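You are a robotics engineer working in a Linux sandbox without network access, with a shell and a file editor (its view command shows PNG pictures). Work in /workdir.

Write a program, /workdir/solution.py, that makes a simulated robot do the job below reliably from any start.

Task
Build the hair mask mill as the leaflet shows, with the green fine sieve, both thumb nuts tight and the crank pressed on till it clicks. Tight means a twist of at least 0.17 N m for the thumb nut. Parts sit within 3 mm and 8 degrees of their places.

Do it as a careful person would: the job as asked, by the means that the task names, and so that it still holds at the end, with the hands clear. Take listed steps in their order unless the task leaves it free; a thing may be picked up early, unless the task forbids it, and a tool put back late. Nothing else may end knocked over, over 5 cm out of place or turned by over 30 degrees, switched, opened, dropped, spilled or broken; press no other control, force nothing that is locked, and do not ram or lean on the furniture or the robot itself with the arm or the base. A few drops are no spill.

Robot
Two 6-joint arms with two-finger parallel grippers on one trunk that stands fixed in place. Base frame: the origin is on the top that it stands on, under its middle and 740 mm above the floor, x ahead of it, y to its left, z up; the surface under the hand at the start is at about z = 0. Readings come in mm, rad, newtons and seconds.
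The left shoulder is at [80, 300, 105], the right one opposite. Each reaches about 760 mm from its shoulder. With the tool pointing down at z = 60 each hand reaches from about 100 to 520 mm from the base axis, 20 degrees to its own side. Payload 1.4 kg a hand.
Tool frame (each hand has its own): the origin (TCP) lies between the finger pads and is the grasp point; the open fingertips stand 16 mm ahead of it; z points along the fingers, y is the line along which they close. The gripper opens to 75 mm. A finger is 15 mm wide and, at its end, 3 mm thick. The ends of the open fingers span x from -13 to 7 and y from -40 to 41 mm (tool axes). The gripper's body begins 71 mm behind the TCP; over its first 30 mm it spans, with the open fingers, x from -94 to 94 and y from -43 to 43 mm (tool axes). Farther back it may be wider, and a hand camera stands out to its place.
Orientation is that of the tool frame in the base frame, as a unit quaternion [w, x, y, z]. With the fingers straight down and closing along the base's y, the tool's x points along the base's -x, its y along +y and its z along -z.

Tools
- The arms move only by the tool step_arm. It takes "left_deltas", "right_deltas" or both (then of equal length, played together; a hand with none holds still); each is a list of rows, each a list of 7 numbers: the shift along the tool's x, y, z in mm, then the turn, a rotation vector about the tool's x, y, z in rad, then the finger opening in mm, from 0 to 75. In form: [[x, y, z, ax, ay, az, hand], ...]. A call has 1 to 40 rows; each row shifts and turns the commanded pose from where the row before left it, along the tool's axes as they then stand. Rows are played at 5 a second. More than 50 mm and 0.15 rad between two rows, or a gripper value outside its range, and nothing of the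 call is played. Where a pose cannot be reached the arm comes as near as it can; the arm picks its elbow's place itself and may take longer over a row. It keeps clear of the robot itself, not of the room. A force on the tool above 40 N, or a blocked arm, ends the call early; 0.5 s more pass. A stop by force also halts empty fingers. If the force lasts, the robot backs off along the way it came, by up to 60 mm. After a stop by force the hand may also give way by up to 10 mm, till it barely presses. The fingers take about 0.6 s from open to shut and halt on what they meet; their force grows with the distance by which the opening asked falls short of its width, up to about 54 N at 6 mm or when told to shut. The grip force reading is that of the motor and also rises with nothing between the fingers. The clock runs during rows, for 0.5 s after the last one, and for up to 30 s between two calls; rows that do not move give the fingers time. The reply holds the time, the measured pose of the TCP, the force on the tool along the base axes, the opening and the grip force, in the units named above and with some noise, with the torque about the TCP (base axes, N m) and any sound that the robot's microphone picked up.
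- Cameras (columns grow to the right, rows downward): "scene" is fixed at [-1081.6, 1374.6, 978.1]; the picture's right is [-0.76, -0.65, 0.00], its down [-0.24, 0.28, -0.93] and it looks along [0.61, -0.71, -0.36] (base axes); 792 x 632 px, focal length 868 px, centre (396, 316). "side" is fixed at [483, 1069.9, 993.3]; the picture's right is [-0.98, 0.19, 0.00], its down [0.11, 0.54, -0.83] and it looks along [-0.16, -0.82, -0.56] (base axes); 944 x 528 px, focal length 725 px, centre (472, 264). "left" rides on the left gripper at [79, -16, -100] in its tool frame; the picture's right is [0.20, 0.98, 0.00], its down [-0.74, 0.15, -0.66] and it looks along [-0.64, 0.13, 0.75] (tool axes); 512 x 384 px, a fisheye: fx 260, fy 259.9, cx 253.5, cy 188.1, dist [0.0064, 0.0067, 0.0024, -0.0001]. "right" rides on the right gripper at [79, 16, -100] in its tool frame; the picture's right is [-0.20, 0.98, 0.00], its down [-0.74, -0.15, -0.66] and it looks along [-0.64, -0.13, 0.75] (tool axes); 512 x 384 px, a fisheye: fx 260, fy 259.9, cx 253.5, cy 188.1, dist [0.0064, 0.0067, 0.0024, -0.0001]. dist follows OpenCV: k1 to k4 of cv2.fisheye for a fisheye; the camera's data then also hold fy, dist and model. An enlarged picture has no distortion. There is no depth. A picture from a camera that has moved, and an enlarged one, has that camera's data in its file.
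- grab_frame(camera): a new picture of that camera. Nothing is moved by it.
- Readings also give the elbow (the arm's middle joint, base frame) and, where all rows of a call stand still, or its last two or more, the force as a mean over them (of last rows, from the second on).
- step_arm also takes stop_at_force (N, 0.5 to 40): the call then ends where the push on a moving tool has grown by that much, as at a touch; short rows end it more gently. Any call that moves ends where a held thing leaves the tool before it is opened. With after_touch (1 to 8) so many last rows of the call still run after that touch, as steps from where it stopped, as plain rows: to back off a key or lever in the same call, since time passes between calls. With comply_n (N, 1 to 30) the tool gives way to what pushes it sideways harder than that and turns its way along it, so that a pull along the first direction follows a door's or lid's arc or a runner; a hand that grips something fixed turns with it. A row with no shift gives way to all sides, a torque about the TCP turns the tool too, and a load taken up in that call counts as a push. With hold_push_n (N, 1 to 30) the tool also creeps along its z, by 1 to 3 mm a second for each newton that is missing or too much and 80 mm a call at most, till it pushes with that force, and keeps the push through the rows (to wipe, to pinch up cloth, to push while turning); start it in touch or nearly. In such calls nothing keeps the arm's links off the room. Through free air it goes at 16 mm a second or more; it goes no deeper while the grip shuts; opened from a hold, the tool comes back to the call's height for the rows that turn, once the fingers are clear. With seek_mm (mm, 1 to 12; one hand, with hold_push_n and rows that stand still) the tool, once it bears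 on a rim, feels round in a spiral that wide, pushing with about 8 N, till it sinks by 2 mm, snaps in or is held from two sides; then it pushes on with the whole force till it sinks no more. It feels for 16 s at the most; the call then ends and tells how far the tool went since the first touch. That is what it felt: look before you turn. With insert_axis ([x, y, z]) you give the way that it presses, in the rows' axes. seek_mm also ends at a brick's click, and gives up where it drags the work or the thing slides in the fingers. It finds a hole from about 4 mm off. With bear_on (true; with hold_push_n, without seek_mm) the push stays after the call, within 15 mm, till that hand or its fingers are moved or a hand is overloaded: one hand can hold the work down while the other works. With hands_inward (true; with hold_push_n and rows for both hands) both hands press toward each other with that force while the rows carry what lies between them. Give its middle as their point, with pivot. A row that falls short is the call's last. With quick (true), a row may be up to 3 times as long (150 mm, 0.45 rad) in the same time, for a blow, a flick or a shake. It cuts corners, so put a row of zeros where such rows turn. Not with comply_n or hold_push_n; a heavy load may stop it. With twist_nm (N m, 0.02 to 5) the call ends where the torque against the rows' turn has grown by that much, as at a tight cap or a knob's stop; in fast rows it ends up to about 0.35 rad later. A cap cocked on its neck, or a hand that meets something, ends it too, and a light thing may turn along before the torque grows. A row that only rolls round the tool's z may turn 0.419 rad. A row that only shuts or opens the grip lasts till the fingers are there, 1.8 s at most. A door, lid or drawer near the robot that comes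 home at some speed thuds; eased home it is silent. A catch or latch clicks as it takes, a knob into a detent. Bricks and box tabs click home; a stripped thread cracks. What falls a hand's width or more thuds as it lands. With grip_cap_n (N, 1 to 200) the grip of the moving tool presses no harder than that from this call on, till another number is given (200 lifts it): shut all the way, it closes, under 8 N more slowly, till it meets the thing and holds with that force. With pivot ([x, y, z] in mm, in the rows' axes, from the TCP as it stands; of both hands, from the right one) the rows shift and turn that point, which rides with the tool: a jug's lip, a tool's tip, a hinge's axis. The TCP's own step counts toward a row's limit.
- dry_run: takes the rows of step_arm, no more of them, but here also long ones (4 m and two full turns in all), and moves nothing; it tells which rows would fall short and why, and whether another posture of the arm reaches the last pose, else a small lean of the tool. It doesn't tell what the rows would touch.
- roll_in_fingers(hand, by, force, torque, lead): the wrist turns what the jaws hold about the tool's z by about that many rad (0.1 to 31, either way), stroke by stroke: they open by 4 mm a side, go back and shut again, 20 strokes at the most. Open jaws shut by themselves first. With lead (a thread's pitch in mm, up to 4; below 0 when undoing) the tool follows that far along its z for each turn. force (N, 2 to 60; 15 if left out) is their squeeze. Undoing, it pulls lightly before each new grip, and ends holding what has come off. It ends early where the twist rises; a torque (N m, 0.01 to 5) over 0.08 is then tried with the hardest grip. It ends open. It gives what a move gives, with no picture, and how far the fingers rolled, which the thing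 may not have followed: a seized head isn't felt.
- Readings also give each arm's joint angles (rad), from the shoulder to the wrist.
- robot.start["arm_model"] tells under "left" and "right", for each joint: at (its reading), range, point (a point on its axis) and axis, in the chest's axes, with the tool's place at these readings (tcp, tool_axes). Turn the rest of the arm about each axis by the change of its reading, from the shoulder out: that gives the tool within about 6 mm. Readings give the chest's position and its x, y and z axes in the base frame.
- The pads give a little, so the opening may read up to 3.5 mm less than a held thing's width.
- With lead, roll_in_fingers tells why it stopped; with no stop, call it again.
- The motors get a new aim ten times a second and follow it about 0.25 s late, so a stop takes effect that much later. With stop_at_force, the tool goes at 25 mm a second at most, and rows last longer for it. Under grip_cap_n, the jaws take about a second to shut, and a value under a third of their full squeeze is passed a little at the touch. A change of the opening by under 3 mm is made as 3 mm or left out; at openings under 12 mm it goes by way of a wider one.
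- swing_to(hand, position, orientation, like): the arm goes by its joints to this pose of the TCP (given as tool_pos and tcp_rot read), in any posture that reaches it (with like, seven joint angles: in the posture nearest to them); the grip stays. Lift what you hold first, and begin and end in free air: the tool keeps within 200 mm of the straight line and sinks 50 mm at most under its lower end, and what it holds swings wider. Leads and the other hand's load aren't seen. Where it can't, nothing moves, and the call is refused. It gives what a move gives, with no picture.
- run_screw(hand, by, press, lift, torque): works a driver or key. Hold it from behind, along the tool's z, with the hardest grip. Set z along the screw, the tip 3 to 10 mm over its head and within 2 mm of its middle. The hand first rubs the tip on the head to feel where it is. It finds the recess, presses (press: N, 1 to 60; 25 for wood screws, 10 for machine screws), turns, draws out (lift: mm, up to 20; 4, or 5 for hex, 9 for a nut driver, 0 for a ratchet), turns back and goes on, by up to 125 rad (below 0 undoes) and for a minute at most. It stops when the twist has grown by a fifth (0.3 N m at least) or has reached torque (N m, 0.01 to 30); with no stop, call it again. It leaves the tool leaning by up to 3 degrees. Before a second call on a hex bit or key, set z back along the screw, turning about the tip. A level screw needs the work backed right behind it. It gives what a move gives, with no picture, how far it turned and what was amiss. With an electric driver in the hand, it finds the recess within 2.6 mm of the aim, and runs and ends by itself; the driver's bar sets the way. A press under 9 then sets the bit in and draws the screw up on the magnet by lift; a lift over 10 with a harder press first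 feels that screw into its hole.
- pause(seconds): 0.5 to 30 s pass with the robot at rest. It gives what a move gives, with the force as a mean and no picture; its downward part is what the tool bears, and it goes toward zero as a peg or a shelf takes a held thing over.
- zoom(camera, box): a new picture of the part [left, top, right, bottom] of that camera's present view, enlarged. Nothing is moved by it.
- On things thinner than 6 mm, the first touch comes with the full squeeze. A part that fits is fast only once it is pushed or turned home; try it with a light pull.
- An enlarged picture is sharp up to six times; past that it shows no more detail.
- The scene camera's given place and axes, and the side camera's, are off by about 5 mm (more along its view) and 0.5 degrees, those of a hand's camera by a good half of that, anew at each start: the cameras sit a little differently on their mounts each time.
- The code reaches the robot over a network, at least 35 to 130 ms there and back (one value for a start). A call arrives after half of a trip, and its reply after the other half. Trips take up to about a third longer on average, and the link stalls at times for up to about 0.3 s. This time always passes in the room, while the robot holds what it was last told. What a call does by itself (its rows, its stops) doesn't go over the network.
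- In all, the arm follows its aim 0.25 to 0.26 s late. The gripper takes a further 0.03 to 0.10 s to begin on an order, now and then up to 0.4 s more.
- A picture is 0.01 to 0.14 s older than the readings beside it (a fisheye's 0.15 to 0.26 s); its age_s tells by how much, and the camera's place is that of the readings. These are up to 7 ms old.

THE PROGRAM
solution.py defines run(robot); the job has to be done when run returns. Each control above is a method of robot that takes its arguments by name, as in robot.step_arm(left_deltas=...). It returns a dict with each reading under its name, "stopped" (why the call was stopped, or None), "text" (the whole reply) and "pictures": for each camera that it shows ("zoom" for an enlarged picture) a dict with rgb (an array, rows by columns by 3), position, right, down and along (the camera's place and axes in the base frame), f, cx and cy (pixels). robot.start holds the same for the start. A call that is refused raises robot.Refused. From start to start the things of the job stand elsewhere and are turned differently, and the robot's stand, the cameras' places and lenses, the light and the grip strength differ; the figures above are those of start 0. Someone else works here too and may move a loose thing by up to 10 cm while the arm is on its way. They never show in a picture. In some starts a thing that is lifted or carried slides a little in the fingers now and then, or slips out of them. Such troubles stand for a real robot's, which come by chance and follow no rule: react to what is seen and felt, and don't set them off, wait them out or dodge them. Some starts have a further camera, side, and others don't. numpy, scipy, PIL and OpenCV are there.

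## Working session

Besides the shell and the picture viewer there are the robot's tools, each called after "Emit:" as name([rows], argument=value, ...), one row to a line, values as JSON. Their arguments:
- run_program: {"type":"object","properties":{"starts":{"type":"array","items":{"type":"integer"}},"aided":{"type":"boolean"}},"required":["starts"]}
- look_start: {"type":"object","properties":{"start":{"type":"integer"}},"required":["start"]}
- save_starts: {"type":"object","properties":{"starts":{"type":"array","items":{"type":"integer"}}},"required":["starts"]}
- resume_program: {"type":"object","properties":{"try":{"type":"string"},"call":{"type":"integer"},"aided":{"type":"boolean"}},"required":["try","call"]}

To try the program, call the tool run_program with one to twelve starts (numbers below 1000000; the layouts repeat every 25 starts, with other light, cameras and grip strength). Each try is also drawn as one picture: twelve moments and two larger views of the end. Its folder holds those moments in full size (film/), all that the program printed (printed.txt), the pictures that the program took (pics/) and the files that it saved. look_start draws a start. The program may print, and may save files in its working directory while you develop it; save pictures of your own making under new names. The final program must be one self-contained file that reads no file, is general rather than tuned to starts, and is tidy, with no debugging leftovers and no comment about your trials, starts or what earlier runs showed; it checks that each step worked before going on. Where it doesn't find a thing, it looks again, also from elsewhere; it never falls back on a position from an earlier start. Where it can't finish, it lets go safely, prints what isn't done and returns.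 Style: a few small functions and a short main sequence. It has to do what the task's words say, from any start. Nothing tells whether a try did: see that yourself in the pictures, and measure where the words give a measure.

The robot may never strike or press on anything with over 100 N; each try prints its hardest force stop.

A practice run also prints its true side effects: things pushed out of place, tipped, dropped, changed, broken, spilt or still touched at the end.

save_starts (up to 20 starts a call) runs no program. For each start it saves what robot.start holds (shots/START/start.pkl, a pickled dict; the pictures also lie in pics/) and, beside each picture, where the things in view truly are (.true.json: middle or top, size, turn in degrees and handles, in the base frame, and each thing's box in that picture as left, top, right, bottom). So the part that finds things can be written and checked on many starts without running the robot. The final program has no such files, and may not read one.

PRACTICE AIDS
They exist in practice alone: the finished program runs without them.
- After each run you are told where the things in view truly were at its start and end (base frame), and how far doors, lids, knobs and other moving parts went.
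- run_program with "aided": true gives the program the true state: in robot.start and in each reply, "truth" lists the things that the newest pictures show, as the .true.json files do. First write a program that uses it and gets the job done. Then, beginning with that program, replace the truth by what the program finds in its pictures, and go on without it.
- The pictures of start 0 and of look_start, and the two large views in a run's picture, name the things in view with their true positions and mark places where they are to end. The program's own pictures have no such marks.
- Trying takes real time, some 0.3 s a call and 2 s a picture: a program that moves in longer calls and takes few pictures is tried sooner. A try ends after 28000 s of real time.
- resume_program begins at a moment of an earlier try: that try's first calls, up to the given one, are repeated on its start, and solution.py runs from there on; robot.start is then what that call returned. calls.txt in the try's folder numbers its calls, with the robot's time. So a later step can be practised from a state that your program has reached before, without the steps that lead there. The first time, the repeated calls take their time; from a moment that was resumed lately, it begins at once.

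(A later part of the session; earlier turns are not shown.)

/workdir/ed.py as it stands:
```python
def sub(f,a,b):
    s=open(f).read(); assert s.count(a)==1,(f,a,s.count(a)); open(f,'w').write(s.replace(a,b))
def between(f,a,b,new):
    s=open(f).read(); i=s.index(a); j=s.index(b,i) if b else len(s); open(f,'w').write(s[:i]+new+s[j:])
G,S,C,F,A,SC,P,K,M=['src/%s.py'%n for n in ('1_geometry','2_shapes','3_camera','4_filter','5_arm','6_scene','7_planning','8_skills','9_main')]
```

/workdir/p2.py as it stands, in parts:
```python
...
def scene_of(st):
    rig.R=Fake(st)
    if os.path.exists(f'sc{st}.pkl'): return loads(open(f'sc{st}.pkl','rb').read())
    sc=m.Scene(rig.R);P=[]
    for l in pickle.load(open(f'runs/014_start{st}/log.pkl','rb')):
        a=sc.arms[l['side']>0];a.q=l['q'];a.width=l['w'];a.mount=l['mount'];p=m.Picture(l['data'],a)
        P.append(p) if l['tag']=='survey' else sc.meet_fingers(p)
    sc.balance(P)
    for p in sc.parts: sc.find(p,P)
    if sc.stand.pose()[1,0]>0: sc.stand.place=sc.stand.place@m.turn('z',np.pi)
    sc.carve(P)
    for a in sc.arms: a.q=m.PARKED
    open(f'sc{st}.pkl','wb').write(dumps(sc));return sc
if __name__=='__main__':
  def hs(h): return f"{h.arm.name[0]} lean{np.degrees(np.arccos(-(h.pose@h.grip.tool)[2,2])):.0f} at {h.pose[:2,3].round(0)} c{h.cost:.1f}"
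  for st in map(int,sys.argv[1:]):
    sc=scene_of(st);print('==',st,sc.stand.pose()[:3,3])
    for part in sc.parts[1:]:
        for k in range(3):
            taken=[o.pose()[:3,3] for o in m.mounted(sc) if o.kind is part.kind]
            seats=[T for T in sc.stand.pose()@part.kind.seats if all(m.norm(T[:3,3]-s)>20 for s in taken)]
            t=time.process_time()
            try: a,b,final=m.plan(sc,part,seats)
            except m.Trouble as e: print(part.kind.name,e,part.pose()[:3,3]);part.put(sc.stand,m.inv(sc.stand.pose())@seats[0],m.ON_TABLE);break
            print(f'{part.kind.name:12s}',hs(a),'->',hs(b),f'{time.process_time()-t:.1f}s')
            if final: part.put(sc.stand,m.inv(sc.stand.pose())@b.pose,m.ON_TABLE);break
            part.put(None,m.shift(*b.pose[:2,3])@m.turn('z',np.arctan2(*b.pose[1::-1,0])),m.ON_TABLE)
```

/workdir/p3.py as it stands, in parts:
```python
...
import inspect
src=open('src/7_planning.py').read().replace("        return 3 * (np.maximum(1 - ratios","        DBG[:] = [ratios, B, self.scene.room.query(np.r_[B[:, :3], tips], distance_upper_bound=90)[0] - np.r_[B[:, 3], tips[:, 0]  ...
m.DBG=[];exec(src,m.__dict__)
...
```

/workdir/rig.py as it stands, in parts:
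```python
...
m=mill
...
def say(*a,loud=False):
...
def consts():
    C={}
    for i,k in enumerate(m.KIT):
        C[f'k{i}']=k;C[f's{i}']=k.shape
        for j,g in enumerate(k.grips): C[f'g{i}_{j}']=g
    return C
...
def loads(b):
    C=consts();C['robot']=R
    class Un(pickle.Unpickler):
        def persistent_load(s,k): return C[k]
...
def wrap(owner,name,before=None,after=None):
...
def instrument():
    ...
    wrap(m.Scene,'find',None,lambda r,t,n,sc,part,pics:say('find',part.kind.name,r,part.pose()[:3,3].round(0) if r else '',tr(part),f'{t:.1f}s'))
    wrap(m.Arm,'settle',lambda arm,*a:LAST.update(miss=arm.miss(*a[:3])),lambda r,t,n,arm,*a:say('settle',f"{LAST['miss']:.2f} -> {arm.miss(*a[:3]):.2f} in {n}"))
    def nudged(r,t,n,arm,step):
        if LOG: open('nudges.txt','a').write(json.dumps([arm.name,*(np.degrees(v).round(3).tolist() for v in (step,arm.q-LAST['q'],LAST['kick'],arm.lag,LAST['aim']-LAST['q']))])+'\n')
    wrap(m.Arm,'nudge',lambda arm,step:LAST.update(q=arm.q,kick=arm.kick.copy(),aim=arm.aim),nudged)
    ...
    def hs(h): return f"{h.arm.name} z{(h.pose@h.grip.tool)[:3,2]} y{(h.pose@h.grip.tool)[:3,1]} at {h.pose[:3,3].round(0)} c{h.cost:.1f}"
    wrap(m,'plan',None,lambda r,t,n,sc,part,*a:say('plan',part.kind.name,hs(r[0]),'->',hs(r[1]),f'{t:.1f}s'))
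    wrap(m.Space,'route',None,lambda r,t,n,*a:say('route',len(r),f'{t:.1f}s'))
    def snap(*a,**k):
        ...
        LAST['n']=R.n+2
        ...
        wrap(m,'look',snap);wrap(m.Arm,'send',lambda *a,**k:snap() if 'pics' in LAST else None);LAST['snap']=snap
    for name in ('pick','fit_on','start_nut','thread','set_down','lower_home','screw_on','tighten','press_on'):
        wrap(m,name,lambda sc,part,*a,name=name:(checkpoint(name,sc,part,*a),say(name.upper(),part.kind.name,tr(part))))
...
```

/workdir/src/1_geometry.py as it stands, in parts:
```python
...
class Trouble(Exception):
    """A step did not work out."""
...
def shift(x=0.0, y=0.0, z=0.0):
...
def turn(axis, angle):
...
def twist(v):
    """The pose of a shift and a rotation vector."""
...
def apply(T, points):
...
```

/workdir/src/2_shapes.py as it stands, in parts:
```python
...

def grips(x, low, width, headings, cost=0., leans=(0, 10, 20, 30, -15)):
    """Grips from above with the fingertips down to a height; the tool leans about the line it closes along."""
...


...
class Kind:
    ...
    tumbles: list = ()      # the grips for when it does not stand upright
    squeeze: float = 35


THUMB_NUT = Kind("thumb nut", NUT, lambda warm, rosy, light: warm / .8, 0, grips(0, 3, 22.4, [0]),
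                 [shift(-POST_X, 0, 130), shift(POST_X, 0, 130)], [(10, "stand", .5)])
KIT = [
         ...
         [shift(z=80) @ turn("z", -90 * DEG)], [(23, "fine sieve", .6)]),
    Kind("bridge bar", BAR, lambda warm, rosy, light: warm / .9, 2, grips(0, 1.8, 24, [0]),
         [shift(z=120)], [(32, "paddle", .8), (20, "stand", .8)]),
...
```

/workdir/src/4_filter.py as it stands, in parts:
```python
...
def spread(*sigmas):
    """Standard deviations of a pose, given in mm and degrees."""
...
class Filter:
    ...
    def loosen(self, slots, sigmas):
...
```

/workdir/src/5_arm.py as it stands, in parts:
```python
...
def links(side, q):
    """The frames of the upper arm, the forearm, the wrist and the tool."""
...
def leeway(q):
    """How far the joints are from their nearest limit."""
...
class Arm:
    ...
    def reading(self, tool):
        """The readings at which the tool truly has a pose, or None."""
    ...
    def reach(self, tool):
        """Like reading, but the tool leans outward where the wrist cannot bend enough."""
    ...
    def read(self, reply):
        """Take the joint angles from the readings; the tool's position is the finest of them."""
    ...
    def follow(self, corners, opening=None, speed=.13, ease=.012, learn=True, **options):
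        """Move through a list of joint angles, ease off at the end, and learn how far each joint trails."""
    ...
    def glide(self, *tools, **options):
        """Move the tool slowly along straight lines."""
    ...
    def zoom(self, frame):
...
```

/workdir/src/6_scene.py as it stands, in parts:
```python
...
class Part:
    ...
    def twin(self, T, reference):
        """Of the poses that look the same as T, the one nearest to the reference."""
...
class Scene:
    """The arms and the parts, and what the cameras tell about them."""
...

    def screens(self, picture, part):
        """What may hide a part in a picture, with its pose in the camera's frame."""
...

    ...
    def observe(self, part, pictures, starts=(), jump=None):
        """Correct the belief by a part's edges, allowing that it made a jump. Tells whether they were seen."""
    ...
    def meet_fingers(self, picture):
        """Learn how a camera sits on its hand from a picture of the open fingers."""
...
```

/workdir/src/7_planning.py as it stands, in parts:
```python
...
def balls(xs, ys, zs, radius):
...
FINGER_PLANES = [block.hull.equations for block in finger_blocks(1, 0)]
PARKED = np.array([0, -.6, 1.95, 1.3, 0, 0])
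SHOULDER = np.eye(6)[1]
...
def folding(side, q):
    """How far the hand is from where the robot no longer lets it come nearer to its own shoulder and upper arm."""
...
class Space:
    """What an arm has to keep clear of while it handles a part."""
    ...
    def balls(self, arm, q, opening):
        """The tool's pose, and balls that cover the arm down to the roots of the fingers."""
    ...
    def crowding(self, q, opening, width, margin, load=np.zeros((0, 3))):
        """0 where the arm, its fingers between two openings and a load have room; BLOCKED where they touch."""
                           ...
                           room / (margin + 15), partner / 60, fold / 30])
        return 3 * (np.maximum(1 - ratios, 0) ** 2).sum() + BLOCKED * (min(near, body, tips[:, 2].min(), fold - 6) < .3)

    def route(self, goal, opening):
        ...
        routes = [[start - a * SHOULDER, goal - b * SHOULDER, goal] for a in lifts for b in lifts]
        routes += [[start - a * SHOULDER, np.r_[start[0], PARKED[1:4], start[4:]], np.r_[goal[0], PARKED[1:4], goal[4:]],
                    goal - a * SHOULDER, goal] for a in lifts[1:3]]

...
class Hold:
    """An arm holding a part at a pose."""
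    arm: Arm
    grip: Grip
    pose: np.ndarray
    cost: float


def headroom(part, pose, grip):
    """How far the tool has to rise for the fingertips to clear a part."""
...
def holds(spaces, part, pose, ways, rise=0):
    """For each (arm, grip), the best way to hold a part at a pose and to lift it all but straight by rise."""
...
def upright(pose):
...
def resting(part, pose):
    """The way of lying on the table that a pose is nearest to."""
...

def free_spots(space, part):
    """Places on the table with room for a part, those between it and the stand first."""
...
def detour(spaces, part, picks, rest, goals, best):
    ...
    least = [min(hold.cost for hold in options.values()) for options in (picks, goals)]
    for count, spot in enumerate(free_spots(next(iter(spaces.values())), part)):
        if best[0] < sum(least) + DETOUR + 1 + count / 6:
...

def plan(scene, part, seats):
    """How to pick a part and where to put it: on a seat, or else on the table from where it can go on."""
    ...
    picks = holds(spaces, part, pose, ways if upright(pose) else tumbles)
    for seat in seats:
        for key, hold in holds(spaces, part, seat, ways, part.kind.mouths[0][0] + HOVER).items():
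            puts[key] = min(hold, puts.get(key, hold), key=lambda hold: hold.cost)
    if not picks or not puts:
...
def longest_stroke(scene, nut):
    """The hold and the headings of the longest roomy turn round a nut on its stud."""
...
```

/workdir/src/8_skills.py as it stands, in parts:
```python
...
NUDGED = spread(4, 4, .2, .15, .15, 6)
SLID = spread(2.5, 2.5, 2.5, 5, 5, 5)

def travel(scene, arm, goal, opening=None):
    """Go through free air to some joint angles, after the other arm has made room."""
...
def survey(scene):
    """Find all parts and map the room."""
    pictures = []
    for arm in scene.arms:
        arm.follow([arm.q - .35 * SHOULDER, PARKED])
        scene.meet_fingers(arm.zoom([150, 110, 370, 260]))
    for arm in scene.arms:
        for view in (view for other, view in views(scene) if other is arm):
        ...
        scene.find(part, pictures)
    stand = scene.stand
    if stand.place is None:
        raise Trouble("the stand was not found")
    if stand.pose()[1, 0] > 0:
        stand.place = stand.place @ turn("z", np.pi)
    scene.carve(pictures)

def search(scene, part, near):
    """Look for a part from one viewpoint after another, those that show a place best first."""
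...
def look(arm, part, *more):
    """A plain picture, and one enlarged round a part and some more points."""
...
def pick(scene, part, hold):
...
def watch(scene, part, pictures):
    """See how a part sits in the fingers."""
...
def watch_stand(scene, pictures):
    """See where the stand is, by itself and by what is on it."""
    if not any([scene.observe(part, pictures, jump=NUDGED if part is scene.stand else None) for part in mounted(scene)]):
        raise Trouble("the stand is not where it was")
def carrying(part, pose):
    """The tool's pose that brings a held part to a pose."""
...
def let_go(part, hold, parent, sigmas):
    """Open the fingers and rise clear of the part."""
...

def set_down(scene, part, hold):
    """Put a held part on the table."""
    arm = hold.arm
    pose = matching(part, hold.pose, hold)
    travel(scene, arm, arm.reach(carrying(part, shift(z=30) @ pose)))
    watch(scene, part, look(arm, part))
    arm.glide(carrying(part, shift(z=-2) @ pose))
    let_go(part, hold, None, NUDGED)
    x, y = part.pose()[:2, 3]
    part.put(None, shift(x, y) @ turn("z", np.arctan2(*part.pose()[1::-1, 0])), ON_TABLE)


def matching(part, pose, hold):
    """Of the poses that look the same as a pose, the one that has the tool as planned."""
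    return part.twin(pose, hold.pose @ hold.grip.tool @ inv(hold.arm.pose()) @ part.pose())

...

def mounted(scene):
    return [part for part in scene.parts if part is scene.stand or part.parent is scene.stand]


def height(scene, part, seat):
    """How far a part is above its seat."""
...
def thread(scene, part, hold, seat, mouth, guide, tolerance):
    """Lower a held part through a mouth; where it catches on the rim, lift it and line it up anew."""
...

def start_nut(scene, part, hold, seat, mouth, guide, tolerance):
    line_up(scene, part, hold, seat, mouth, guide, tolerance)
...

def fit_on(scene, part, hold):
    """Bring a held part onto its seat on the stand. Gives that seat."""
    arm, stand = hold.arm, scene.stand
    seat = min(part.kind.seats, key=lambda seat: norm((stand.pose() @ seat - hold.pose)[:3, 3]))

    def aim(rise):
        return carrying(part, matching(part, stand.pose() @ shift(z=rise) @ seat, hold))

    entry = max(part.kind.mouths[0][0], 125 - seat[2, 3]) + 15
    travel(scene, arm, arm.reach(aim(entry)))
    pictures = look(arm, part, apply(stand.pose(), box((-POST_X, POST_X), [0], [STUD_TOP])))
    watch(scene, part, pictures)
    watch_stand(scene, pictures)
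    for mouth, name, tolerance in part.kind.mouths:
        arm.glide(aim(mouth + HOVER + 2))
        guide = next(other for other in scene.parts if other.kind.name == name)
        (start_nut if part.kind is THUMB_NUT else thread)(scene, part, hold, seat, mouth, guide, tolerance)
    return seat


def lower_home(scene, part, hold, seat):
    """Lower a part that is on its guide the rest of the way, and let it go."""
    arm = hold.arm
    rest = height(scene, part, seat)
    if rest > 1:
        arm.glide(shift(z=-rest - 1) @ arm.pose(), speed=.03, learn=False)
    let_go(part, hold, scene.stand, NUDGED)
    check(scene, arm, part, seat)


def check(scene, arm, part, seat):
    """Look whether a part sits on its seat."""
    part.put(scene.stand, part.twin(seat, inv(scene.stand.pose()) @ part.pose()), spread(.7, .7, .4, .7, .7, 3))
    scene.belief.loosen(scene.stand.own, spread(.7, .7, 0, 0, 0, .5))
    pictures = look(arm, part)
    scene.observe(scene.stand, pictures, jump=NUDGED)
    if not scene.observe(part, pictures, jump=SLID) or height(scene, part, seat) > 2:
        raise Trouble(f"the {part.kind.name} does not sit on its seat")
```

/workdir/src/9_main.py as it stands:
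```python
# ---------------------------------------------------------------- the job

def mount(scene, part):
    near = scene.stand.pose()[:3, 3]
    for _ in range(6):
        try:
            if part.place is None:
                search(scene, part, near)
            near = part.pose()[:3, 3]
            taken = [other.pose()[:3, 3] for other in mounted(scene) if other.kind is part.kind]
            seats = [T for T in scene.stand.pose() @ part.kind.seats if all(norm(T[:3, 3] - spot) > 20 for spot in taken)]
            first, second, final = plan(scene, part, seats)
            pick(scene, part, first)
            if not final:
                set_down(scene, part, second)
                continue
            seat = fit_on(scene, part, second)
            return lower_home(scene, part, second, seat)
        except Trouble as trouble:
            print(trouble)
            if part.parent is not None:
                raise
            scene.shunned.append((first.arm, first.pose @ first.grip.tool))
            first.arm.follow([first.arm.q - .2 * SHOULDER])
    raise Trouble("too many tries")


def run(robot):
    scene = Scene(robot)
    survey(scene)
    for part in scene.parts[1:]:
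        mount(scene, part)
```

```bash
cd /workdir && cat > /tmp/e.py <<'EOF'
from ed import *
sub(P,'''    """An arm holding a part at a pose."""
    arm: Arm
    grip: Grip
    pose: np.ndarray
    cost: float
''','''    """An arm holding a part at a pose, which may be that of a seat on the stand."""
    arm: Arm
    grip: Grip
    pose: np.ndarray
    cost: float
    seat: np.ndarray = None
''')
sub(P,'''    for seat in seats:
        for key, hold in holds(spaces, part, seat, ways, part.kind.mouths[0][0] + HOVER).items():
            puts[key]''','''    for seat in free_seats(scene, part):
        for key, hold in holds(spaces, part, scene.stand.pose() @ seat, ways, part.kind.mouths[0][0] + HOVER).items():
            hold.seat = seat
            puts[key]''')
sub(P,"def plan(scene, part, seats):","def plan(scene, part):")
sub(P,"enumerate(free_spots(next(iter(spaces.values())), part)):","enumerate(free_spots(next(iter(spaces.values())), part)[:80]):")
sub(P,'''def free_spots(space, part):''','''def free_seats(scene, part):
    taken = [other.place[:3, 3] for other in scene.mounted() if other is not part and other.kind is part.kind]
    return [seat for seat in part.kind.seats if all(norm(seat[:3, 3] - spot) > 20 for spot in taken)]


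def free_spots(space, part):''')
sub(SC,'''    def screens(self, picture, part):''','''    def mounted(self):
        return [part for part in self.parts if part is self.stand or part.parent is self.stand]

    def screens(self, picture, part):''')
sub(K,'''def mounted(scene):
    return [part for part in scene.parts if part is scene.stand or part.parent is scene.stand]


''','')
sub(K,"for part in mounted(scene)]","for part in scene.mounted()]")
sub(K,'''    stand = scene.stand
    if stand.place is None:
        raise Trouble("the stand was not found")
    if stand.pose()[1, 0] > 0:
        stand.place = stand.place @ turn("z", np.pi)
    scene.carve''','''    scene.carve''')
between(K,"def set_down(scene, part, hold):","def matching(",'''def set_down(scene, part, hold):
    """Put a held part on the table."""
    arm = hold.arm
    pose = matching(part, hold.pose, hold)
    travel(scene, arm, arm.reach(carrying(part, shift(z=25) @ pose)))
    watch(scene, part, look(arm, part))
    arm.glide(carrying(part, shift(z=-2) @ pose))
    let_go(part, hold, None, NUDGED)
    pose = part.pose() @ inv(hold.grip.tilt) if upright(pose) and hold.grip.tilt is not None else part.pose()
    rest = resting(part, pose)
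    pose = pose @ inv(rest)
    part.put(None, shift(*pose[:2, 3]) @ turn("z", np.arctan2(pose[1, 0], pose[0, 0])) @ rest, ON_TABLE)


''')
between(K,"def start_nut(",None,'''def fit_on(scene, part, hold):
    """Bring a held part over the stand and in through its mouths."""
    arm, stand, seat = hold.arm, scene.stand, hold.seat

    def aim(rise):
        return carrying(part, matching(part, stand.pose() @ shift(z=rise) @ seat, hold))

    entry = max(part.kind.mouths[0][0], 125 - seat[2, 3]) + 15
    travel(scene, arm, arm.reach(aim(entry)))
    pictures = look(arm, part, apply(stand.pose(), box((-POST_X, POST_X), [0], [STUD_TOP])))
    watch(scene, part, pictures)
    watch_stand(scene, pictures)
    for mouth, name, tolerance in part.kind.mouths:
        arm.glide(aim(mouth + HOVER + 2))
        thread(scene, part, hold, seat, mouth, next(other for other in scene.parts if other.kind.name == name), tolerance)


def lower_home(scene, part, hold):
    """Lower a part that is on its guide the rest of the way, and let it go."""
    arm, rest = hold.arm, height(scene, part, hold.seat) - part.kind.proud
    if rest > 1:
        arm.glide(shift(z=-rest - 1) @ arm.pose(), speed=.03, learn=False)
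    let_go(part, hold, scene.stand, NUDGED)
    check(scene, arm, part, hold.seat, part.kind.proud)


def check(scene, arm, part, seat, proud=0.):
    """Look whether a part sits on its seat, or as far above it as it goes by itself."""
    place = part.twin(seat, inv(scene.stand.pose()) @ part.pose())
    part.put(scene.stand, shift(z=proud) @ place, spread(.7, .7, .4 + .2 * proud, .7, .7, 3))
    scene.belief.loosen(scene.stand.own, spread(.7, .7, 0, 0, 0, .5))
    pictures = look(arm, part)
    scene.observe(scene.stand, pictures, jump=NUDGED)
    if not scene.observe(part, pictures, jump=SLID) or height(scene, part, seat) > proud + 2:
        raise Trouble(f"the {part.kind.name} does not sit on its seat")


def tighten(scene, nut, seat):
    """Run a nut down its stud, stroke by stroke, until it sits on the bar and resists a firm twist."""
    hold, headings = longest_stroke(scene, nut)
    arm, grip, sweep = hold.arm, hold.grip, np.ptp(headings) / (2 * np.pi)

    def tool(heading, rise=0.):
        return shift(*nut.pose()[:3, 3]) @ shift(z=rise) @ turn("z", heading) @ grip.tool

    def measure():
        scene.belief.loosen(nut.own, spread(.05, .05, .3, .1, .1, 0))
        watch_stand(scene, look(arm, nut))
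        return height(scene, nut, seat)

    travel(scene, arm, arm.reach(tool(headings[-1], 26)), NUT_OPENING)
    heights = [measure()]
    arm.glide(tool(headings[-1], 20), tool(headings[-1]))
    while len(heights) < 4 + 2 / sweep or heights[-1] < heights[-int(2 / sweep) - 3] - .7:
        last = heights[-1] < 1.3 + sweep * PITCH
        arm.grip(0, grip_cap_n=48 if last else 22)
        if abs(arm.width - grip.width) > 3:
            raise Trouble("the fingers missed the thumb nut")
        path = [arm.reading(tool(a, PITCH * (a - headings[-1]) / (2 * np.pi) - .3)) for a in headings[::-1]]
        tight = arm.follow(path, ease=.1, learn=False, **{"twist_nm": TIGHT} if last else {})
        arm.grip(NUT_OPENING)
        nut.place = shift(z=-np.clip(heights[-1], 0, sweep * PITCH / 2)) @ nut.place
        if tight and measure() < 1:
            return arm.glide(shift(z=26) @ arm.pose())
        now = np.arctan2(*(arm.pose() @ inv(grip.tool))[1::-1, 0])
        arm.follow([arm.reading(tool(a)) for a in headings if np.sin(a - now) > 0 or a == headings[-1] or not tight],
                   ease=.04, learn=False)
        heights.append(measure())
    raise Trouble("the thumb nut does not run down")
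''')
sub(K,'''SLID = spread''','''PITCH, TIGHT, NUT_OPENING = 1., .26, 33
SLID = spread''')
sub(S,"""    squeeze: float = 35
""","""    squeeze: float = 35
    proud: float = 0        # how far above its seat it stays until it is screwed or pressed home
""")
sub(S,"""[(10, "stand", .5)])""","""[(10, "stand", .5)], proud=6.2)""")
open(M,'w').write('''# ---------------------------------------------------------------- the job

def mount(scene, part):
    near = scene.stand.pose()[:3, 3]
    for _ in range(8):
        try:
            if part.place is None:
                search(scene, part, near)
            near = part.pose()[:3, 3]
            first, second = plan(scene, part)
            pick(scene, part, first)
            if second.seat is None:
                set_down(scene, part, second)
                continue
            fit_on(scene, part, second)
            lower_home(scene, part, second)
            if part.kind is THUMB_NUT:
                tighten(scene, part, second.seat)
            return
        except Trouble as trouble:
            print(trouble)
            if part.parent is not None:
                raise
            scene.shunned.append((first.arm, first.pose @ first.grip.tool))
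            first.arm.follow([first.arm.q - .2 * SHOULDER])
    raise Trouble("too many tries")


def run(robot):
    scene = Scene(robot)
    survey(scene)
    for part in scene.parts[1:]:
        mount(scene, part)
''')
sub('rig.py',"for j,g in enumerate(k.grips): C[f'g{i}_{j}']=g","for j,g in enumerate([*k.grips,*k.tumbles]): C[f'g{i}_{j}']=g")
sub('rig.py',"""    class Un(pickle.Unpickler):""","""    m.Arm.clicks=0
    class Un(pickle.Unpickler):""")
sub('rig.py',"('pick','fit_on','start_nut','thread','set_down','lower_home','screw_on','tighten','press_on')","('pick','fit_on','thread','set_down','lower_home','tighten','press_home')")
sub('rig.py',"""say('plan',part.kind.name,hs(r[0]),'->',hs(r[1]),f'{t:.1f}s'))""","""say('plan',part.kind.name,hs(r[0]),'->',hs(r[1]),f'{t:.1f}s'))
    wrap(m,'longest_stroke',None,lambda r,t,n,*a:say('stroke',r[0].arm.name,np.degrees(np.arccos(-r[0].grip.tool[2,2])).round(),np.degrees(np.ptp(r[1])).round(),f'{t:.1f}s'))""")
between('p2.py',"if __name__=='__main__':",None,'''if __name__=='__main__':
  def hs(h): return f"{h.arm.name[0]} lean{np.degrees(np.arccos(-(h.pose@h.grip.tool)[2,2])):.0f} at {h.pose[:2,3].round(0)} c{h.cost:.1f}"
  for st in map(int,sys.argv[1:]):
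    sc=scene_of(st);print('==',st,sc.stand.pose()[:3,3])
    for part in sc.parts[1:]:
        for k in range(4):
            t=time.process_time()
            try: a,b=m.plan(sc,part)
            except m.Trouble as e: print(part.kind.name,e,part.pose()[:3,3]);part.put(sc.stand,m.free_seats(sc,part)[0],m.ON_TABLE);break
            if b.seat is None or a.cost+b.cost>4 or k: print(f'{part.kind.name:12s}',hs(a),'->',hs(b),f'{time.process_time()-t:.1f}s',m.upright(b.pose))
            if b.seat is not None:
                part.put(sc.stand,m.inv(sc.stand.pose())@b.pose,m.ON_TABLE)
                if part.kind is m.THUMB_NUT:
                    h,hd=m.longest_stroke(sc,part);print('  stroke',h.arm.name,np.degrees(np.arccos(-h.grip.tool[2,2])).round(),np.degrees(np.ptp(hd)).round(),round(h.cost,1))
                break
            part.put(None,b.pose@m.inv(b.grip.tilt) if b.grip.tilt is not None and m.upright(b.pose) else b.pose,m.ON_TABLE)
''')
sub('p2.py',"    if sc.stand.pose()[1,0]>0: sc.stand.place=sc.stand.place@m.turn('z',np.pi)\n","")
EOF
PYTHONPATH=. python /tmp/e.py; export OMP_NUM_THREADS=1; rm -f sc*.pkl; (python p2.py 3 5 9 11 > a.txt 2>&1 &) ; python p2.py 12 14 21 22 > b.txt 2>&1; sleep 20; cat a.txt b.txt
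```

```text
== 3 [ 341.59 -300.96    0.04]
bridge bar   r lean20 at [ 486. -492.] c0.5 -> r lean20 at [ 342. -301.] c7.9 0.0s True
  stroke right 10.0 168.0 -23.6
  stroke right 10.0 168.0 -23.6
crank        r lean34 at [ 466. -155.] c0.3 -> r lean38 at [ 455. -171.] c0.0 0.2s True
crank        r lean0 at [ 455. -171.] c0.1 -> r lean0 at [ 342. -301.] c6.6 0.1s True
== 5 [279.69  45.65   0.03]
paddle no way to pick the paddle [ 151.17 -268.48    0.01]
bridge bar   l lean20 at [431.   8.] c13.5 -> l lean20 at [280.  46.] c0.3 0.1s True
  stroke left 10.0 189.0 -26.6
  stroke right 10.0 168.0 -23.9
crank        l lean42 at [440. 311.] c0.1 -> l lean30 at [319. 210.] c0.6 0.4s True
crank        l lean20 at [319. 210.] c0.3 -> l lean20 at [280.  46.] c1.7 0.0s True
== 9 [221.85 -49.37   0.09]
hopper       r lean10 at [ 248. -303.] c3.1 -> r lean10 at [222. -49.] c3.9 0.1s True
bridge bar   r lean0 at [355. -21.] c5.1 -> r lean0 at [222. -49.] c6.0 0.1s True
  stroke left 10.0 210.0 -29.7
  stroke right 10.0 189.0 -26.5
crank        l lean26 at [275. 146.] c2.2 -> l lean46 at [253. 155.] c0.4 0.2s True
crank        l lean20 at [253. 156.] c0.4 -> l lean20 at [222. -49.] c1.6 0.1s True
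== 11 [ 330.   -102.86    0.05]
  stroke right 10.0 210.0 -29.7
  stroke right 10.0 154.0 -21.9
crank        l lean42 at [571.  84.] c0.1 -> l lean30 at [323.  85.] c1.0 0.3s True
crank        r lean20 at [323.  86.] c0.6 -> r lean20 at [ 330. -103.] c1.4 0.1s True
== 12 [276.21  49.46   0.06]
bridge bar no way to pick the bridge bar [219.55 231.92  -0.02]
  stroke left 10.0 168.0 -23.9
  stroke left 10.0 210.0 -29.6
crank        l lean34 at [366. 213.] c4.0 -> l lean38 at [354. 210.] c0.3 0.3s True
crank        l lean10 at [354. 210.] c0.1 -> l lean10 at [276.  49.] c1.8 0.0s True
== 14 [ 334.71 -203.55    0.05]
paddle       r lean15 at [  65. -423.] c2.1 -> r lean15 at [ 335. -204.] c3.7 0.4s True
  stroke right 10.0 210.0 -29.5
  stroke right 10.0 196.0 -27.7
crank        r lean15 at [452. -93.] c0.8 -> r lean15 at [486. -92.] c0.1 0.1s False
crank        l lean42 at [486. -92.] c1.0 -> l lean30 at [393. -20.] c0.3 0.1s True
crank        r lean15 at [393. -19.] c0.6 -> r lean15 at [ 335. -203.] c2.6 0.1s True
== 21 [ 335.29 -205.92    0.09]
bridge bar   r lean15 at [ 430. -242.] c9.8 -> r lean15 at [ 335. -206.] c1.8 0.1s True
  stroke right 10.0 196.0 -27.7
  stroke right 10.0 210.0 -29.5
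crank        r lean42 at [ 244. -130.] c0.3 -> r lean30 at [ 144. -140.] c0.0 0.2s True
crank        r lean15 at [ 144. -140.] c0.2 -> r lean15 at [ 335. -206.] c2.8 0.1s True
== 22 [233.52 -97.84   0.09]
hopper       r lean20 at [ 297. -295.] c3.3 -> r lean20 at [234. -98.] c3.5 0.1s True
  stroke right 10.0 182.0 -25.7
  stroke right 10.0 182.0 -25.2
crank        l lean34 at [90. 25.] c0.4 -> l lean38 at [140. 101.] c0.1 0.3s True
crank        r lean20 at [140. 101.] c0.2 -> r lean20 at [234. -98.] c1.3 0.1s True
```

```bash
cd /workdir && export OMP_NUM_THREADS=1; cat > p5.py <<'EOF'
from p2 import *
import itertools
st,idx=int(sys.argv[1]),int(sys.argv[2]);sc=scene_of(st);part=sc.parts[idx]
for p in sc.parts[1:idx]: p.put(sc.stand,m.free_seats(sc,p)[0],m.ON_TABLE)
print([(p.kind.name,p.pose()[:2,3].round()) for p in sc.parts if not p.parent])
src=open('src/7_planning.py').read()
out=[]
for arm in sc.arms:
  sp=m.Space(sc,arm,part)
  for grip in part.kind.grips:
    turns=part.kind.folds or 24
    for k in range(turns):
        T=part.pose()@m.turn('z',2*np.pi*k/turns);q=arm.reading(T@grip.tool)
        if m.leeway(q)<0: continue
        qs=[arm.reach(m.shift(z=z)@T@grip.tool) for z in np.linspace(0,m.headroom(part,T,grip),3)]
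        if any(x is None for x in qs): continue
        def parts(q):
            tool,B=sp.balls(arm,q,grip.opening)
            return [m.folding(arm.side,q),(sp.tree.query(B[:,:3])[0]-B[:,3]).min(),(sc.room.query(B[:,:3])[0]-B[:,3]).min(),(B[:,2]-B[:,3]).min()]
        c=max(sp.crowding(x,grip.opening,grip.width,6) for x in qs);P=np.min([parts(x) for x in qs],0)
        out.append((c-P[0]/10,arm.name,np.degrees(np.arccos(-grip.tool[2,2])).round(),q,round(c,1),P.round(0)))
for o in sorted(out,key=lambda o:o[0])[:6]: print(*o[1:])
EOF
python p5.py 5 4; python p5.py 12 5;python p5.py 5 5; python p5.py 3 5; python p5.py 21 5
```

```text
[('stand', array([280.,  46.])), ('paddle', array([ 151., -268.])), ('bridge bar', array([431.,   8.])), ('thumb nut', array([186., 182.])), ('thumb nut', array([277., 231.])), ('spacer ring', array([ 358., -283.])), ('crank', array([440., 311.]))]
right 15.0 [-0.15 -0.27  2.49  1.15  0.14  0.59] 32.7 [  2. 117.  44.  69.]
right 15.0 [-0.02 -0.22  2.46  1.14  0.11  0.45] 33.8 [ -4. 112.  43.  69.]
right 15.0 [-0.27 -0.34  2.54  1.15  0.17  0.73] 34.3 [ -6. 132.  36.  69.]
right 0.0 [ 0.11 -0.53  2.56  1.1   0.01  0.6 ] 34.4 [ -6. 137.  22.  90.]
right 0.0 [ 0.03 -0.56  2.57  1.12  0.01  0.79] 35.3 [-10. 139.  25.  90.]
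right 0.0 [-0.03 -0.6   2.59  1.15  0.01  0.98] 36.6 [-15. 148.  24.  90.]
[('stand', array([276.,  49.])), ('bridge bar', array([220., 232.])), ('thumb nut', array([424.,  60.])), ('thumb nut', array([116.,  35.])), ('spacer ring', array([ 304., -344.])), ('crank', array([366., 213.]))]
left 15.0 [-0.5   0.14  2.19  1.03  0.02  0.19] 35.3 [-7.  8. 69. 50.]
left 0.0 [-0.47 -0.13  2.38  0.85 -0.02  0.22] 41.9 [-30.  19.  34.  71.]
left 10.0 [-0.44 -0.33  2.5   0.76 -0.06  0.25] 51.1 [-49.  33.  12.  71.]
left 20.0 [-0.39 -0.54  2.62  0.67 -0.1   0.28] 61.5 [-62.  51.  -2.  69.]
left 30.0 [-0.33 -0.76  2.74  0.62 -0.17  0.31] 66.9 [-65.  68. -10.  50.]
[('stand', array([280.,  46.])), ('bridge bar', array([431.,   8.])), ('thumb nut', array([186., 182.])), ('thumb nut', array([277., 231.])), ('spacer ring', array([ 358., -283.])), ('crank', array([440., 311.]))]
left 20.0 [-0.62  0.79  1.14  1.1  -0.31  1.1 ] 13.2 [126.  59. -23.  69.]
right 20.0 [ 0.67  0.74  1.22  0.89  0.24 -0.6 ] 15.9 [140.  59. -27.  69.]
right 30.0 [ 0.63  0.62  1.47  0.64  0.36 -0.6 ] 17.8 [157.  59. -30.  50.]
left 30.0 [-0.55  0.72  1.28  0.97 -0.48  1.13] 16.2 [136.  59. -28.  50.]
left 15.0 [-0.47  0.73  1.34  1.04 -0.24 -1.89] 16.1 [133.  61. -28.  50.]
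left 10.0 [-0.63  0.89  0.96  1.4   0.17 -2.04] 13.8 [105.  59. -24.  71.]
[('stand', array([ 342., -301.])), ('bridge bar', array([ 486., -492.])), ('thumb nut', array([ 335., -118.])), ('thumb nut', array([ 200., -248.])), ('spacer ring', array([ 286., -552.])), ('crank', array([ 466., -155.]))]
right 20.0 [-0.41  0.74  1.25  1.01 -0.25  0.99] 0.2 [132.  57.  16.  69.]
right 30.0 [-0.35  0.64  1.44  0.83 -0.41  1.01] 2.2 [146.  54.   3.  50.]
right 15.0 [-0.28  0.63  1.51  0.94 -0.2  -2.  ] 8.0 [140.  64. -13.  50.]
right 10.0 [-0.46  0.86  1.02  1.21 -0.11  0.96] 5.7 [116.  69.  -8.  71.]
right 0.0 [-0.51  1.05  0.69  1.46  0.03  0.92] 11.2 [101.  80. -20.  71.]
[('stand', array([ 335., -206.])), ('bridge bar', array([ 430., -242.])), ('thumb nut', array([280., -51.])), ('thumb nut', array([ 545., -121.])), ('spacer ring', array([ 479., -501.])), ('crank', array([ 244., -130.]))]
right 15.0 [-0.09  0.49  1.73  0.97  0.29  1.5 ] 9.4 [131.  27. -16.  50.]
right 10.0 [ 0.12  0.45  1.69  1.03 -0.14  1.71] 9.7 [130.   4. -13.  71.]
right 0.0 [0.03 0.45 1.72 0.99 0.03 1.62] 17.4 [131.  13. -29.  71.]
right 30.0 [ 0.01  0.45  1.72  0.99  0.56 -1.54] 20.7 [131.   2. -31.  50.]
right 15.0 [ 0.37  0.59  1.58  1.09 -0.21 -1.17] 34.0 [125.  -3.  29.  50.]
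right 30.0 [ 0.28  0.54  1.59  1.19 -0.47  1.91] 34.5 [121.  -1.   7.  50.]
```

```bash
cd /workdir && export OMP_NUM_THREADS=1; python - <<'EOF'
from rig import *
for q in (m.PARKED,[0,-.5,1.25,1.2,0,0],[0,-.6,1.4,1.4,0,0],[0,-.6,1.2,1.4,0,0]):
    F=m.links(-1,np.array(q));print(q,[f[:3,3].round() for f in F[1:]],F[3][:3,2])
EOF
python lay.py | grep -A1 "^== 5 " | tail -1; ls shots/5/pics
```

```text
[ 0.   -0.6   1.95  1.3   0.    0.  ] [array([ -69., -300.,  323.]), array([ 157., -300.,  435.]), array([ 231., -300.,  202.])] [ 0.47  0.   -0.88]
[0, -0.5, 1.25, 1.2, 0, 0] [array([ -47., -300.,  337.]), array([  77., -300.,  557.]), array([ 283., -300.,  427.])] [ 0.93  0.   -0.37]
[0, -0.6, 1.4, 1.4, 0, 0] [array([ -69., -300.,  323.]), array([  65., -300.,  537.]), array([ 233., -300.,  360.])] [ 0.81  0.   -0.59]
[0, -0.6, 1.2, 1.4, 0, 0] [array([ -69., -300.,  323.]), array([  20., -300.,  559.]), array([ 220., -300.,  419.])] [ 0.91  0.   -0.42]
    bridge bar 432,11,5 y-101; brush back 241,462,16 y-90; catch cup 347,-347,29 y-127; crank 432,287,10 y-54 t90; fine sieve 280,-197,13 y-53; leaflet 583,-72,133 y-90; leaflet 583,518,133 y-90; mill hopper 28,-126,23 y-171; mill paddle 155,-262,36 y-177; spacer ring 360,-277,5 y167; thumb nut 276,233,7 y24; thumb screw 346,348,16 y-90
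000_left.json
000_left.png
000_left.true.json
000_right.json
000_right.png
000_right.true.json
000_scene.json
000_scene.png
000_scene.true.json
000_side.json
000_side.png
000_side.true.json
```

View /workdir/runs/018_start22/film.png

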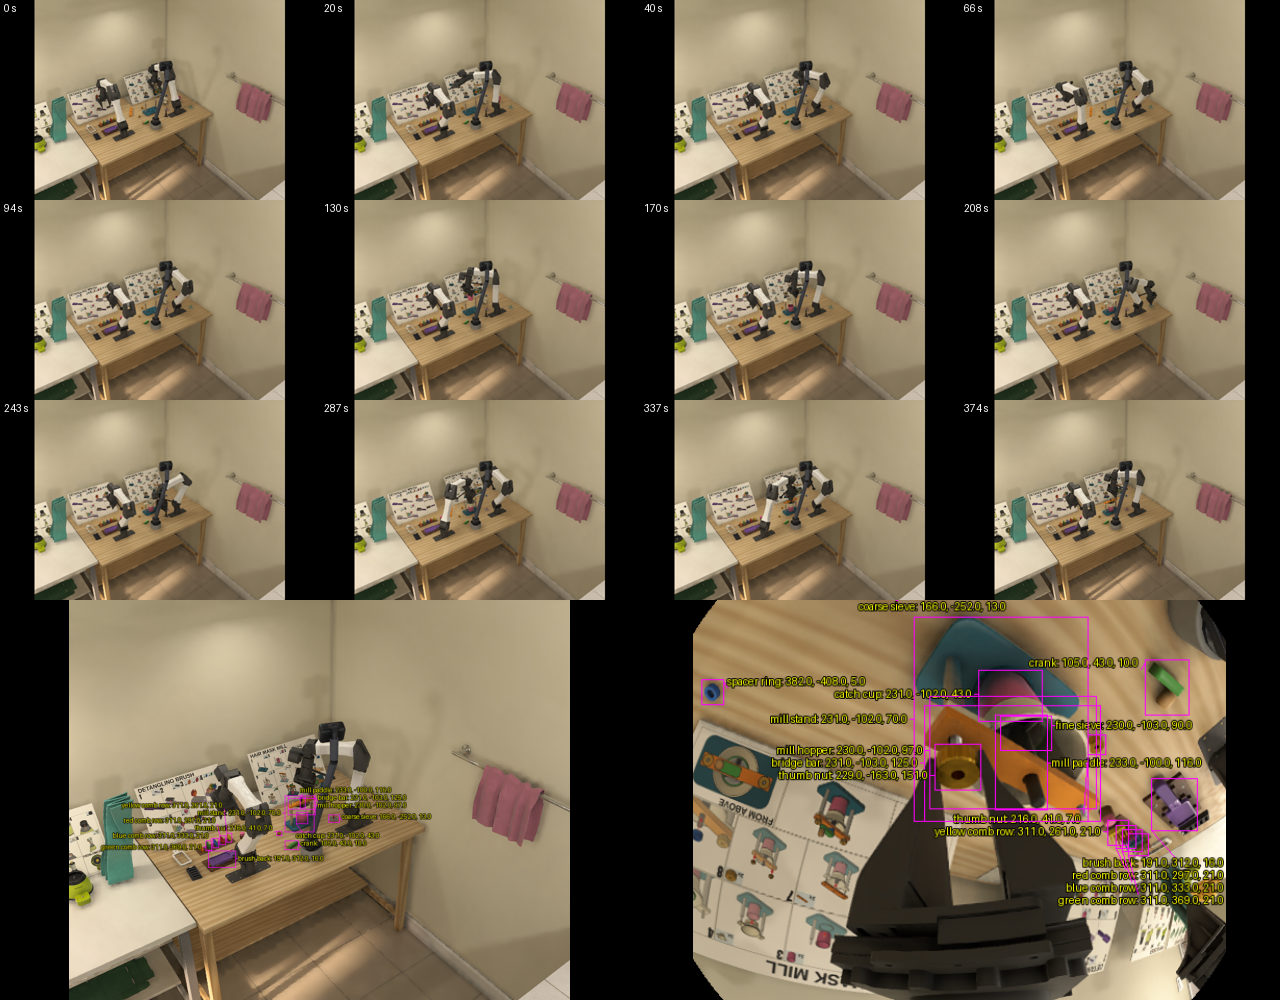

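```bash
cd /workdir && cat > /tmp/e.py <<'EOF'
from ed import *
sub(P,"PARKED = np.array([0, -.6, 1.95, 1.3, 0, 0])","RAISED, PARKED = np.array([[0, -.6, 1.95, 1.3, 0, 0], [0, -.6, 1.4, 1.4, 0, 0]])")
s=open(P).read();s=s.replace("PARKED[1:4]","RAISED[1:4]");open(P,'w').write(s)
sub(K,"arm.follow([arm.q - .35 * SHOULDER, PARKED])","arm.follow([arm.q - .35 * SHOULDER, RAISED])")
sub(K,"""    for arm in scene.arms:
        arm.follow([arm.q - .35 * SHOULDER, RAISED])
        scene.meet_fingers(arm.zoom([150, 110, 370, 260]))
""","""    for arm in scene.arms[::-1]:
        arm.follow([arm.q - .35 * SHOULDER, RAISED])
        scene.meet_fingers(arm.zoom([150, 110, 370, 260]))
""")
sub(P,"""        return 3 * (np.maximum(1 - ratios, 0) ** 2).sum() + BLOCKED * (min(near, body, tips[:, 2].min(), fold - 6) < .3)""",
"""        return 3 * (np.maximum(1 - ratios, 0) ** 2).sum() + 6 * (fold < 0) + BLOCKED * (min(near, body, tips[:, 2].min()) < .3)""")
sub(S,"leans=(0, 10, 20, 30, -15)","leans=(0, 10, 20, 30, 40, -15, -27)")
sub(S,"grips(0, 1.8, 24, [0]),","grips(0, 1.8, 24, [0]) + grips(30, 1.8, 24, [0, 180], 2),")
EOF
PYTHONPATH=. python /tmp/e.py; export OMP_NUM_THREADS=1; rm -f sc*.pkl; (python p2.py 3 5 9 11 > a.txt 2>&1 &) ; python p2.py 12 14 21 22 > b.txt 2>&1; sleep 25; cat a.txt b.txt | grep -v stroke
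```

```text
== 3 [ 341.59 -300.96    0.04]
bridge bar   r lean20 at [ 486. -492.] c0.5 -> r lean20 at [ 342. -301.] c7.9 0.2s True
crank        r lean34 at [ 466. -155.] c0.3 -> r lean38 at [ 455. -171.] c0.0 0.2s True
crank        r lean0 at [ 455. -171.] c0.1 -> r lean0 at [ 342. -301.] c6.6 0.1s True
== 5 [279.69  45.65   0.03]
bridge bar   r lean40 at [431.   8.] c9.3 -> r lean40 at [280.  46.] c1.1 0.2s True
crank        l lean42 at [440. 311.] c0.1 -> l lean30 at [319. 210.] c0.6 0.4s True
crank        l lean20 at [319. 210.] c0.3 -> l lean20 at [280.  46.] c1.7 0.1s True
== 9 [221.85 -49.37   0.09]
hopper       r lean10 at [ 248. -303.] c3.1 -> r lean10 at [222. -49.] c3.9 0.1s True
bridge bar   r lean0 at [355. -21.] c5.1 -> r lean0 at [222. -49.] c6.0 0.2s True
crank        l lean26 at [275. 146.] c2.2 -> l lean46 at [253. 155.] c0.4 0.2s True
crank        l lean20 at [253. 156.] c0.4 -> l lean20 at [222. -49.] c1.6 0.1s True
== 11 [ 330.   -102.86    0.05]
crank        l lean42 at [571.  84.] c0.1 -> l lean30 at [323.  85.] c1.0 0.3s True
crank        r lean20 at [323.  86.] c0.6 -> r lean20 at [ 330. -103.] c1.4 0.1s True
== 12 [276.21  49.46   0.06]
bridge bar   l lean27 at [220. 232.] c3.3 -> l lean27 at [210. 245.] c0.5 0.3s True
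bridge bar   l lean10 at [210. 245.] c0.4 -> l lean10 at [276.  49.] c0.5 0.2s True
crank        l lean34 at [366. 213.] c4.0 -> l lean38 at [354. 210.] c0.3 0.3s True
crank        l lean10 at [354. 210.] c0.1 -> l lean10 at [276.  49.] c1.8 0.1s True
== 14 [ 334.71 -203.55    0.05]
crank        r lean15 at [452. -93.] c0.8 -> r lean15 at [486. -92.] c0.1 0.1s False
crank        l lean42 at [486. -92.] c1.0 -> l lean30 at [393. -20.] c0.3 0.1s True
crank        r lean15 at [393. -19.] c0.6 -> r lean15 at [ 335. -203.] c2.6 0.1s True
== 21 [ 335.29 -205.92    0.09]
bridge bar   r lean27 at [ 430. -242.] c4.8 -> r lean27 at [ 335. -206.] c3.0 0.3s True
crank        r lean42 at [ 244. -130.] c0.3 -> r lean30 at [ 144. -140.] c0.0 0.2s True
crank        r lean15 at [ 144. -140.] c0.2 -> r lean15 at [ 335. -206.] c2.8 0.1s True
== 22 [233.52 -97.84   0.09]
hopper       r lean0 at [ 297. -295.] c2.6 -> r lean0 at [234. -98.] c2.2 0.1s True
crank        l lean34 at [90. 25.] c0.4 -> l lean38 at [140. 101.] c0.1 0.3s True
crank        r lean20 at [140. 101.] c0.2 -> r lean20 at [234. -98.] c1.3 0.1s True
```

```bash
cd /workdir && cat > exp.py <<'EOF'
import rig
from rig import m,say
import numpy as np
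def main(scene,part,hold,seat,mouth,guide,tol):
    hold.seat=seat
    m.thread(scene,part,hold,seat,mouth,guide,tol)
    m.lower_home(scene,part,hold)
    m.tighten(scene,part,seat)
    for p in scene.parts[scene.parts.index(part)+1:]:
        m.mount(scene,p)
EOF
echo '{"from":[["018_start22",240,"start_nut"]],"keep":0}' > cfg.json
```

```text
(no output)
```

Emit:
resume_program(try="018_start22", call=240, aided=true)

```text
start 22: the program ran to its end; ended at 1058 s after 413 calls; force stops 0; side effects: none; picture: runs/023_start22/film.png
truly, at the start (base frame, mm): catch cup middle [215.0, -436.0, 29.0], turned 176.0 degrees; mill hopper middle [291.0, -298.0, 23.0], turned -15.0 degrees; fine sieve middle [55.0, -477.0, 13.0], turned 107.0 degrees; mill paddle middle [80.0, -174.0, 36.0], turned 162.0 degrees; bridge bar middle [338.0, 66.0, 5.0], turned 147.0 degrees; spacer ring middle [382.0, -408.0, 5.0], turned -160.0 degrees; thumb nut middle [327.0, -61.0, 7.0], turned 177.0 degrees; thumb nut middle [216.0, 41.0, 7.0], turned -21.0 degrees; crank middle [105.0, 43.0, 10.0], turned 103.0 degrees; red comb row middle [311.0, 297.0, 21.0], turned -90.0 degrees; yellow comb row middle [311.0, 261.0, 21.0], turned -90.0 degrees; blue comb row middle [311.0, 333.0, 21.0], turned -90.0 degrees; leaflet middle [533.0, -222.0, 133.0], turned -90.0 degrees; leaflet middle [533.0, 368.0, 133.0], turned -90.0 degrees; green comb row middle [311.0, 369.0, 21.0], turned -90.0 degrees; thumb screw middle [296.0, 198.0, 16.0], turned -90.0 degrees
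truly, at the end (base frame, mm): catch cup middle [231.0, -102.0, 43.0], turned -72.0 degrees; mill hopper middle [230.0, -102.0, 97.0], turned 90.0 degrees; fine sieve middle [231.0, -102.0, 90.0], turned -76.0 degrees; mill paddle middle [234.0, -99.0, 116.0], turned 145.0 degrees; bridge bar middle [232.0, -101.0, 125.0], turned 90.0 degrees; spacer ring middle [231.0, -102.0, 134.0], turned -90.0 degrees; thumb nut middle [230.0, -162.0, 137.0], turned 121.0 degrees; thumb nut middle [231.0, -42.0, 137.0], turned -27.0 degrees; crank middle [231.0, -120.0, 159.0], turned -91.0 degrees; mill stand middle [231.0, -102.0, 70.0], turned -90.0 degrees; coarse sieve middle [166.0, -252.0, 13.0], turned -90.0 degrees; leaflet middle [533.0, -222.0, 133.0], turned -90.0 degrees; brush back middle [191.0, 312.0, 16.0], turned -90.0 degrees; thumb screw middle [296.0, 198.0, 16.0], turned -90.0 degrees; red comb row middle [311.0, 297.0, 21.0], turned -90.0 degrees; blue comb row middle [311.0, 333.0, 21.0], turned -90.0 degrees
 653 calls 653 pics 128 t 1058 wall 1677 cpu 51
```

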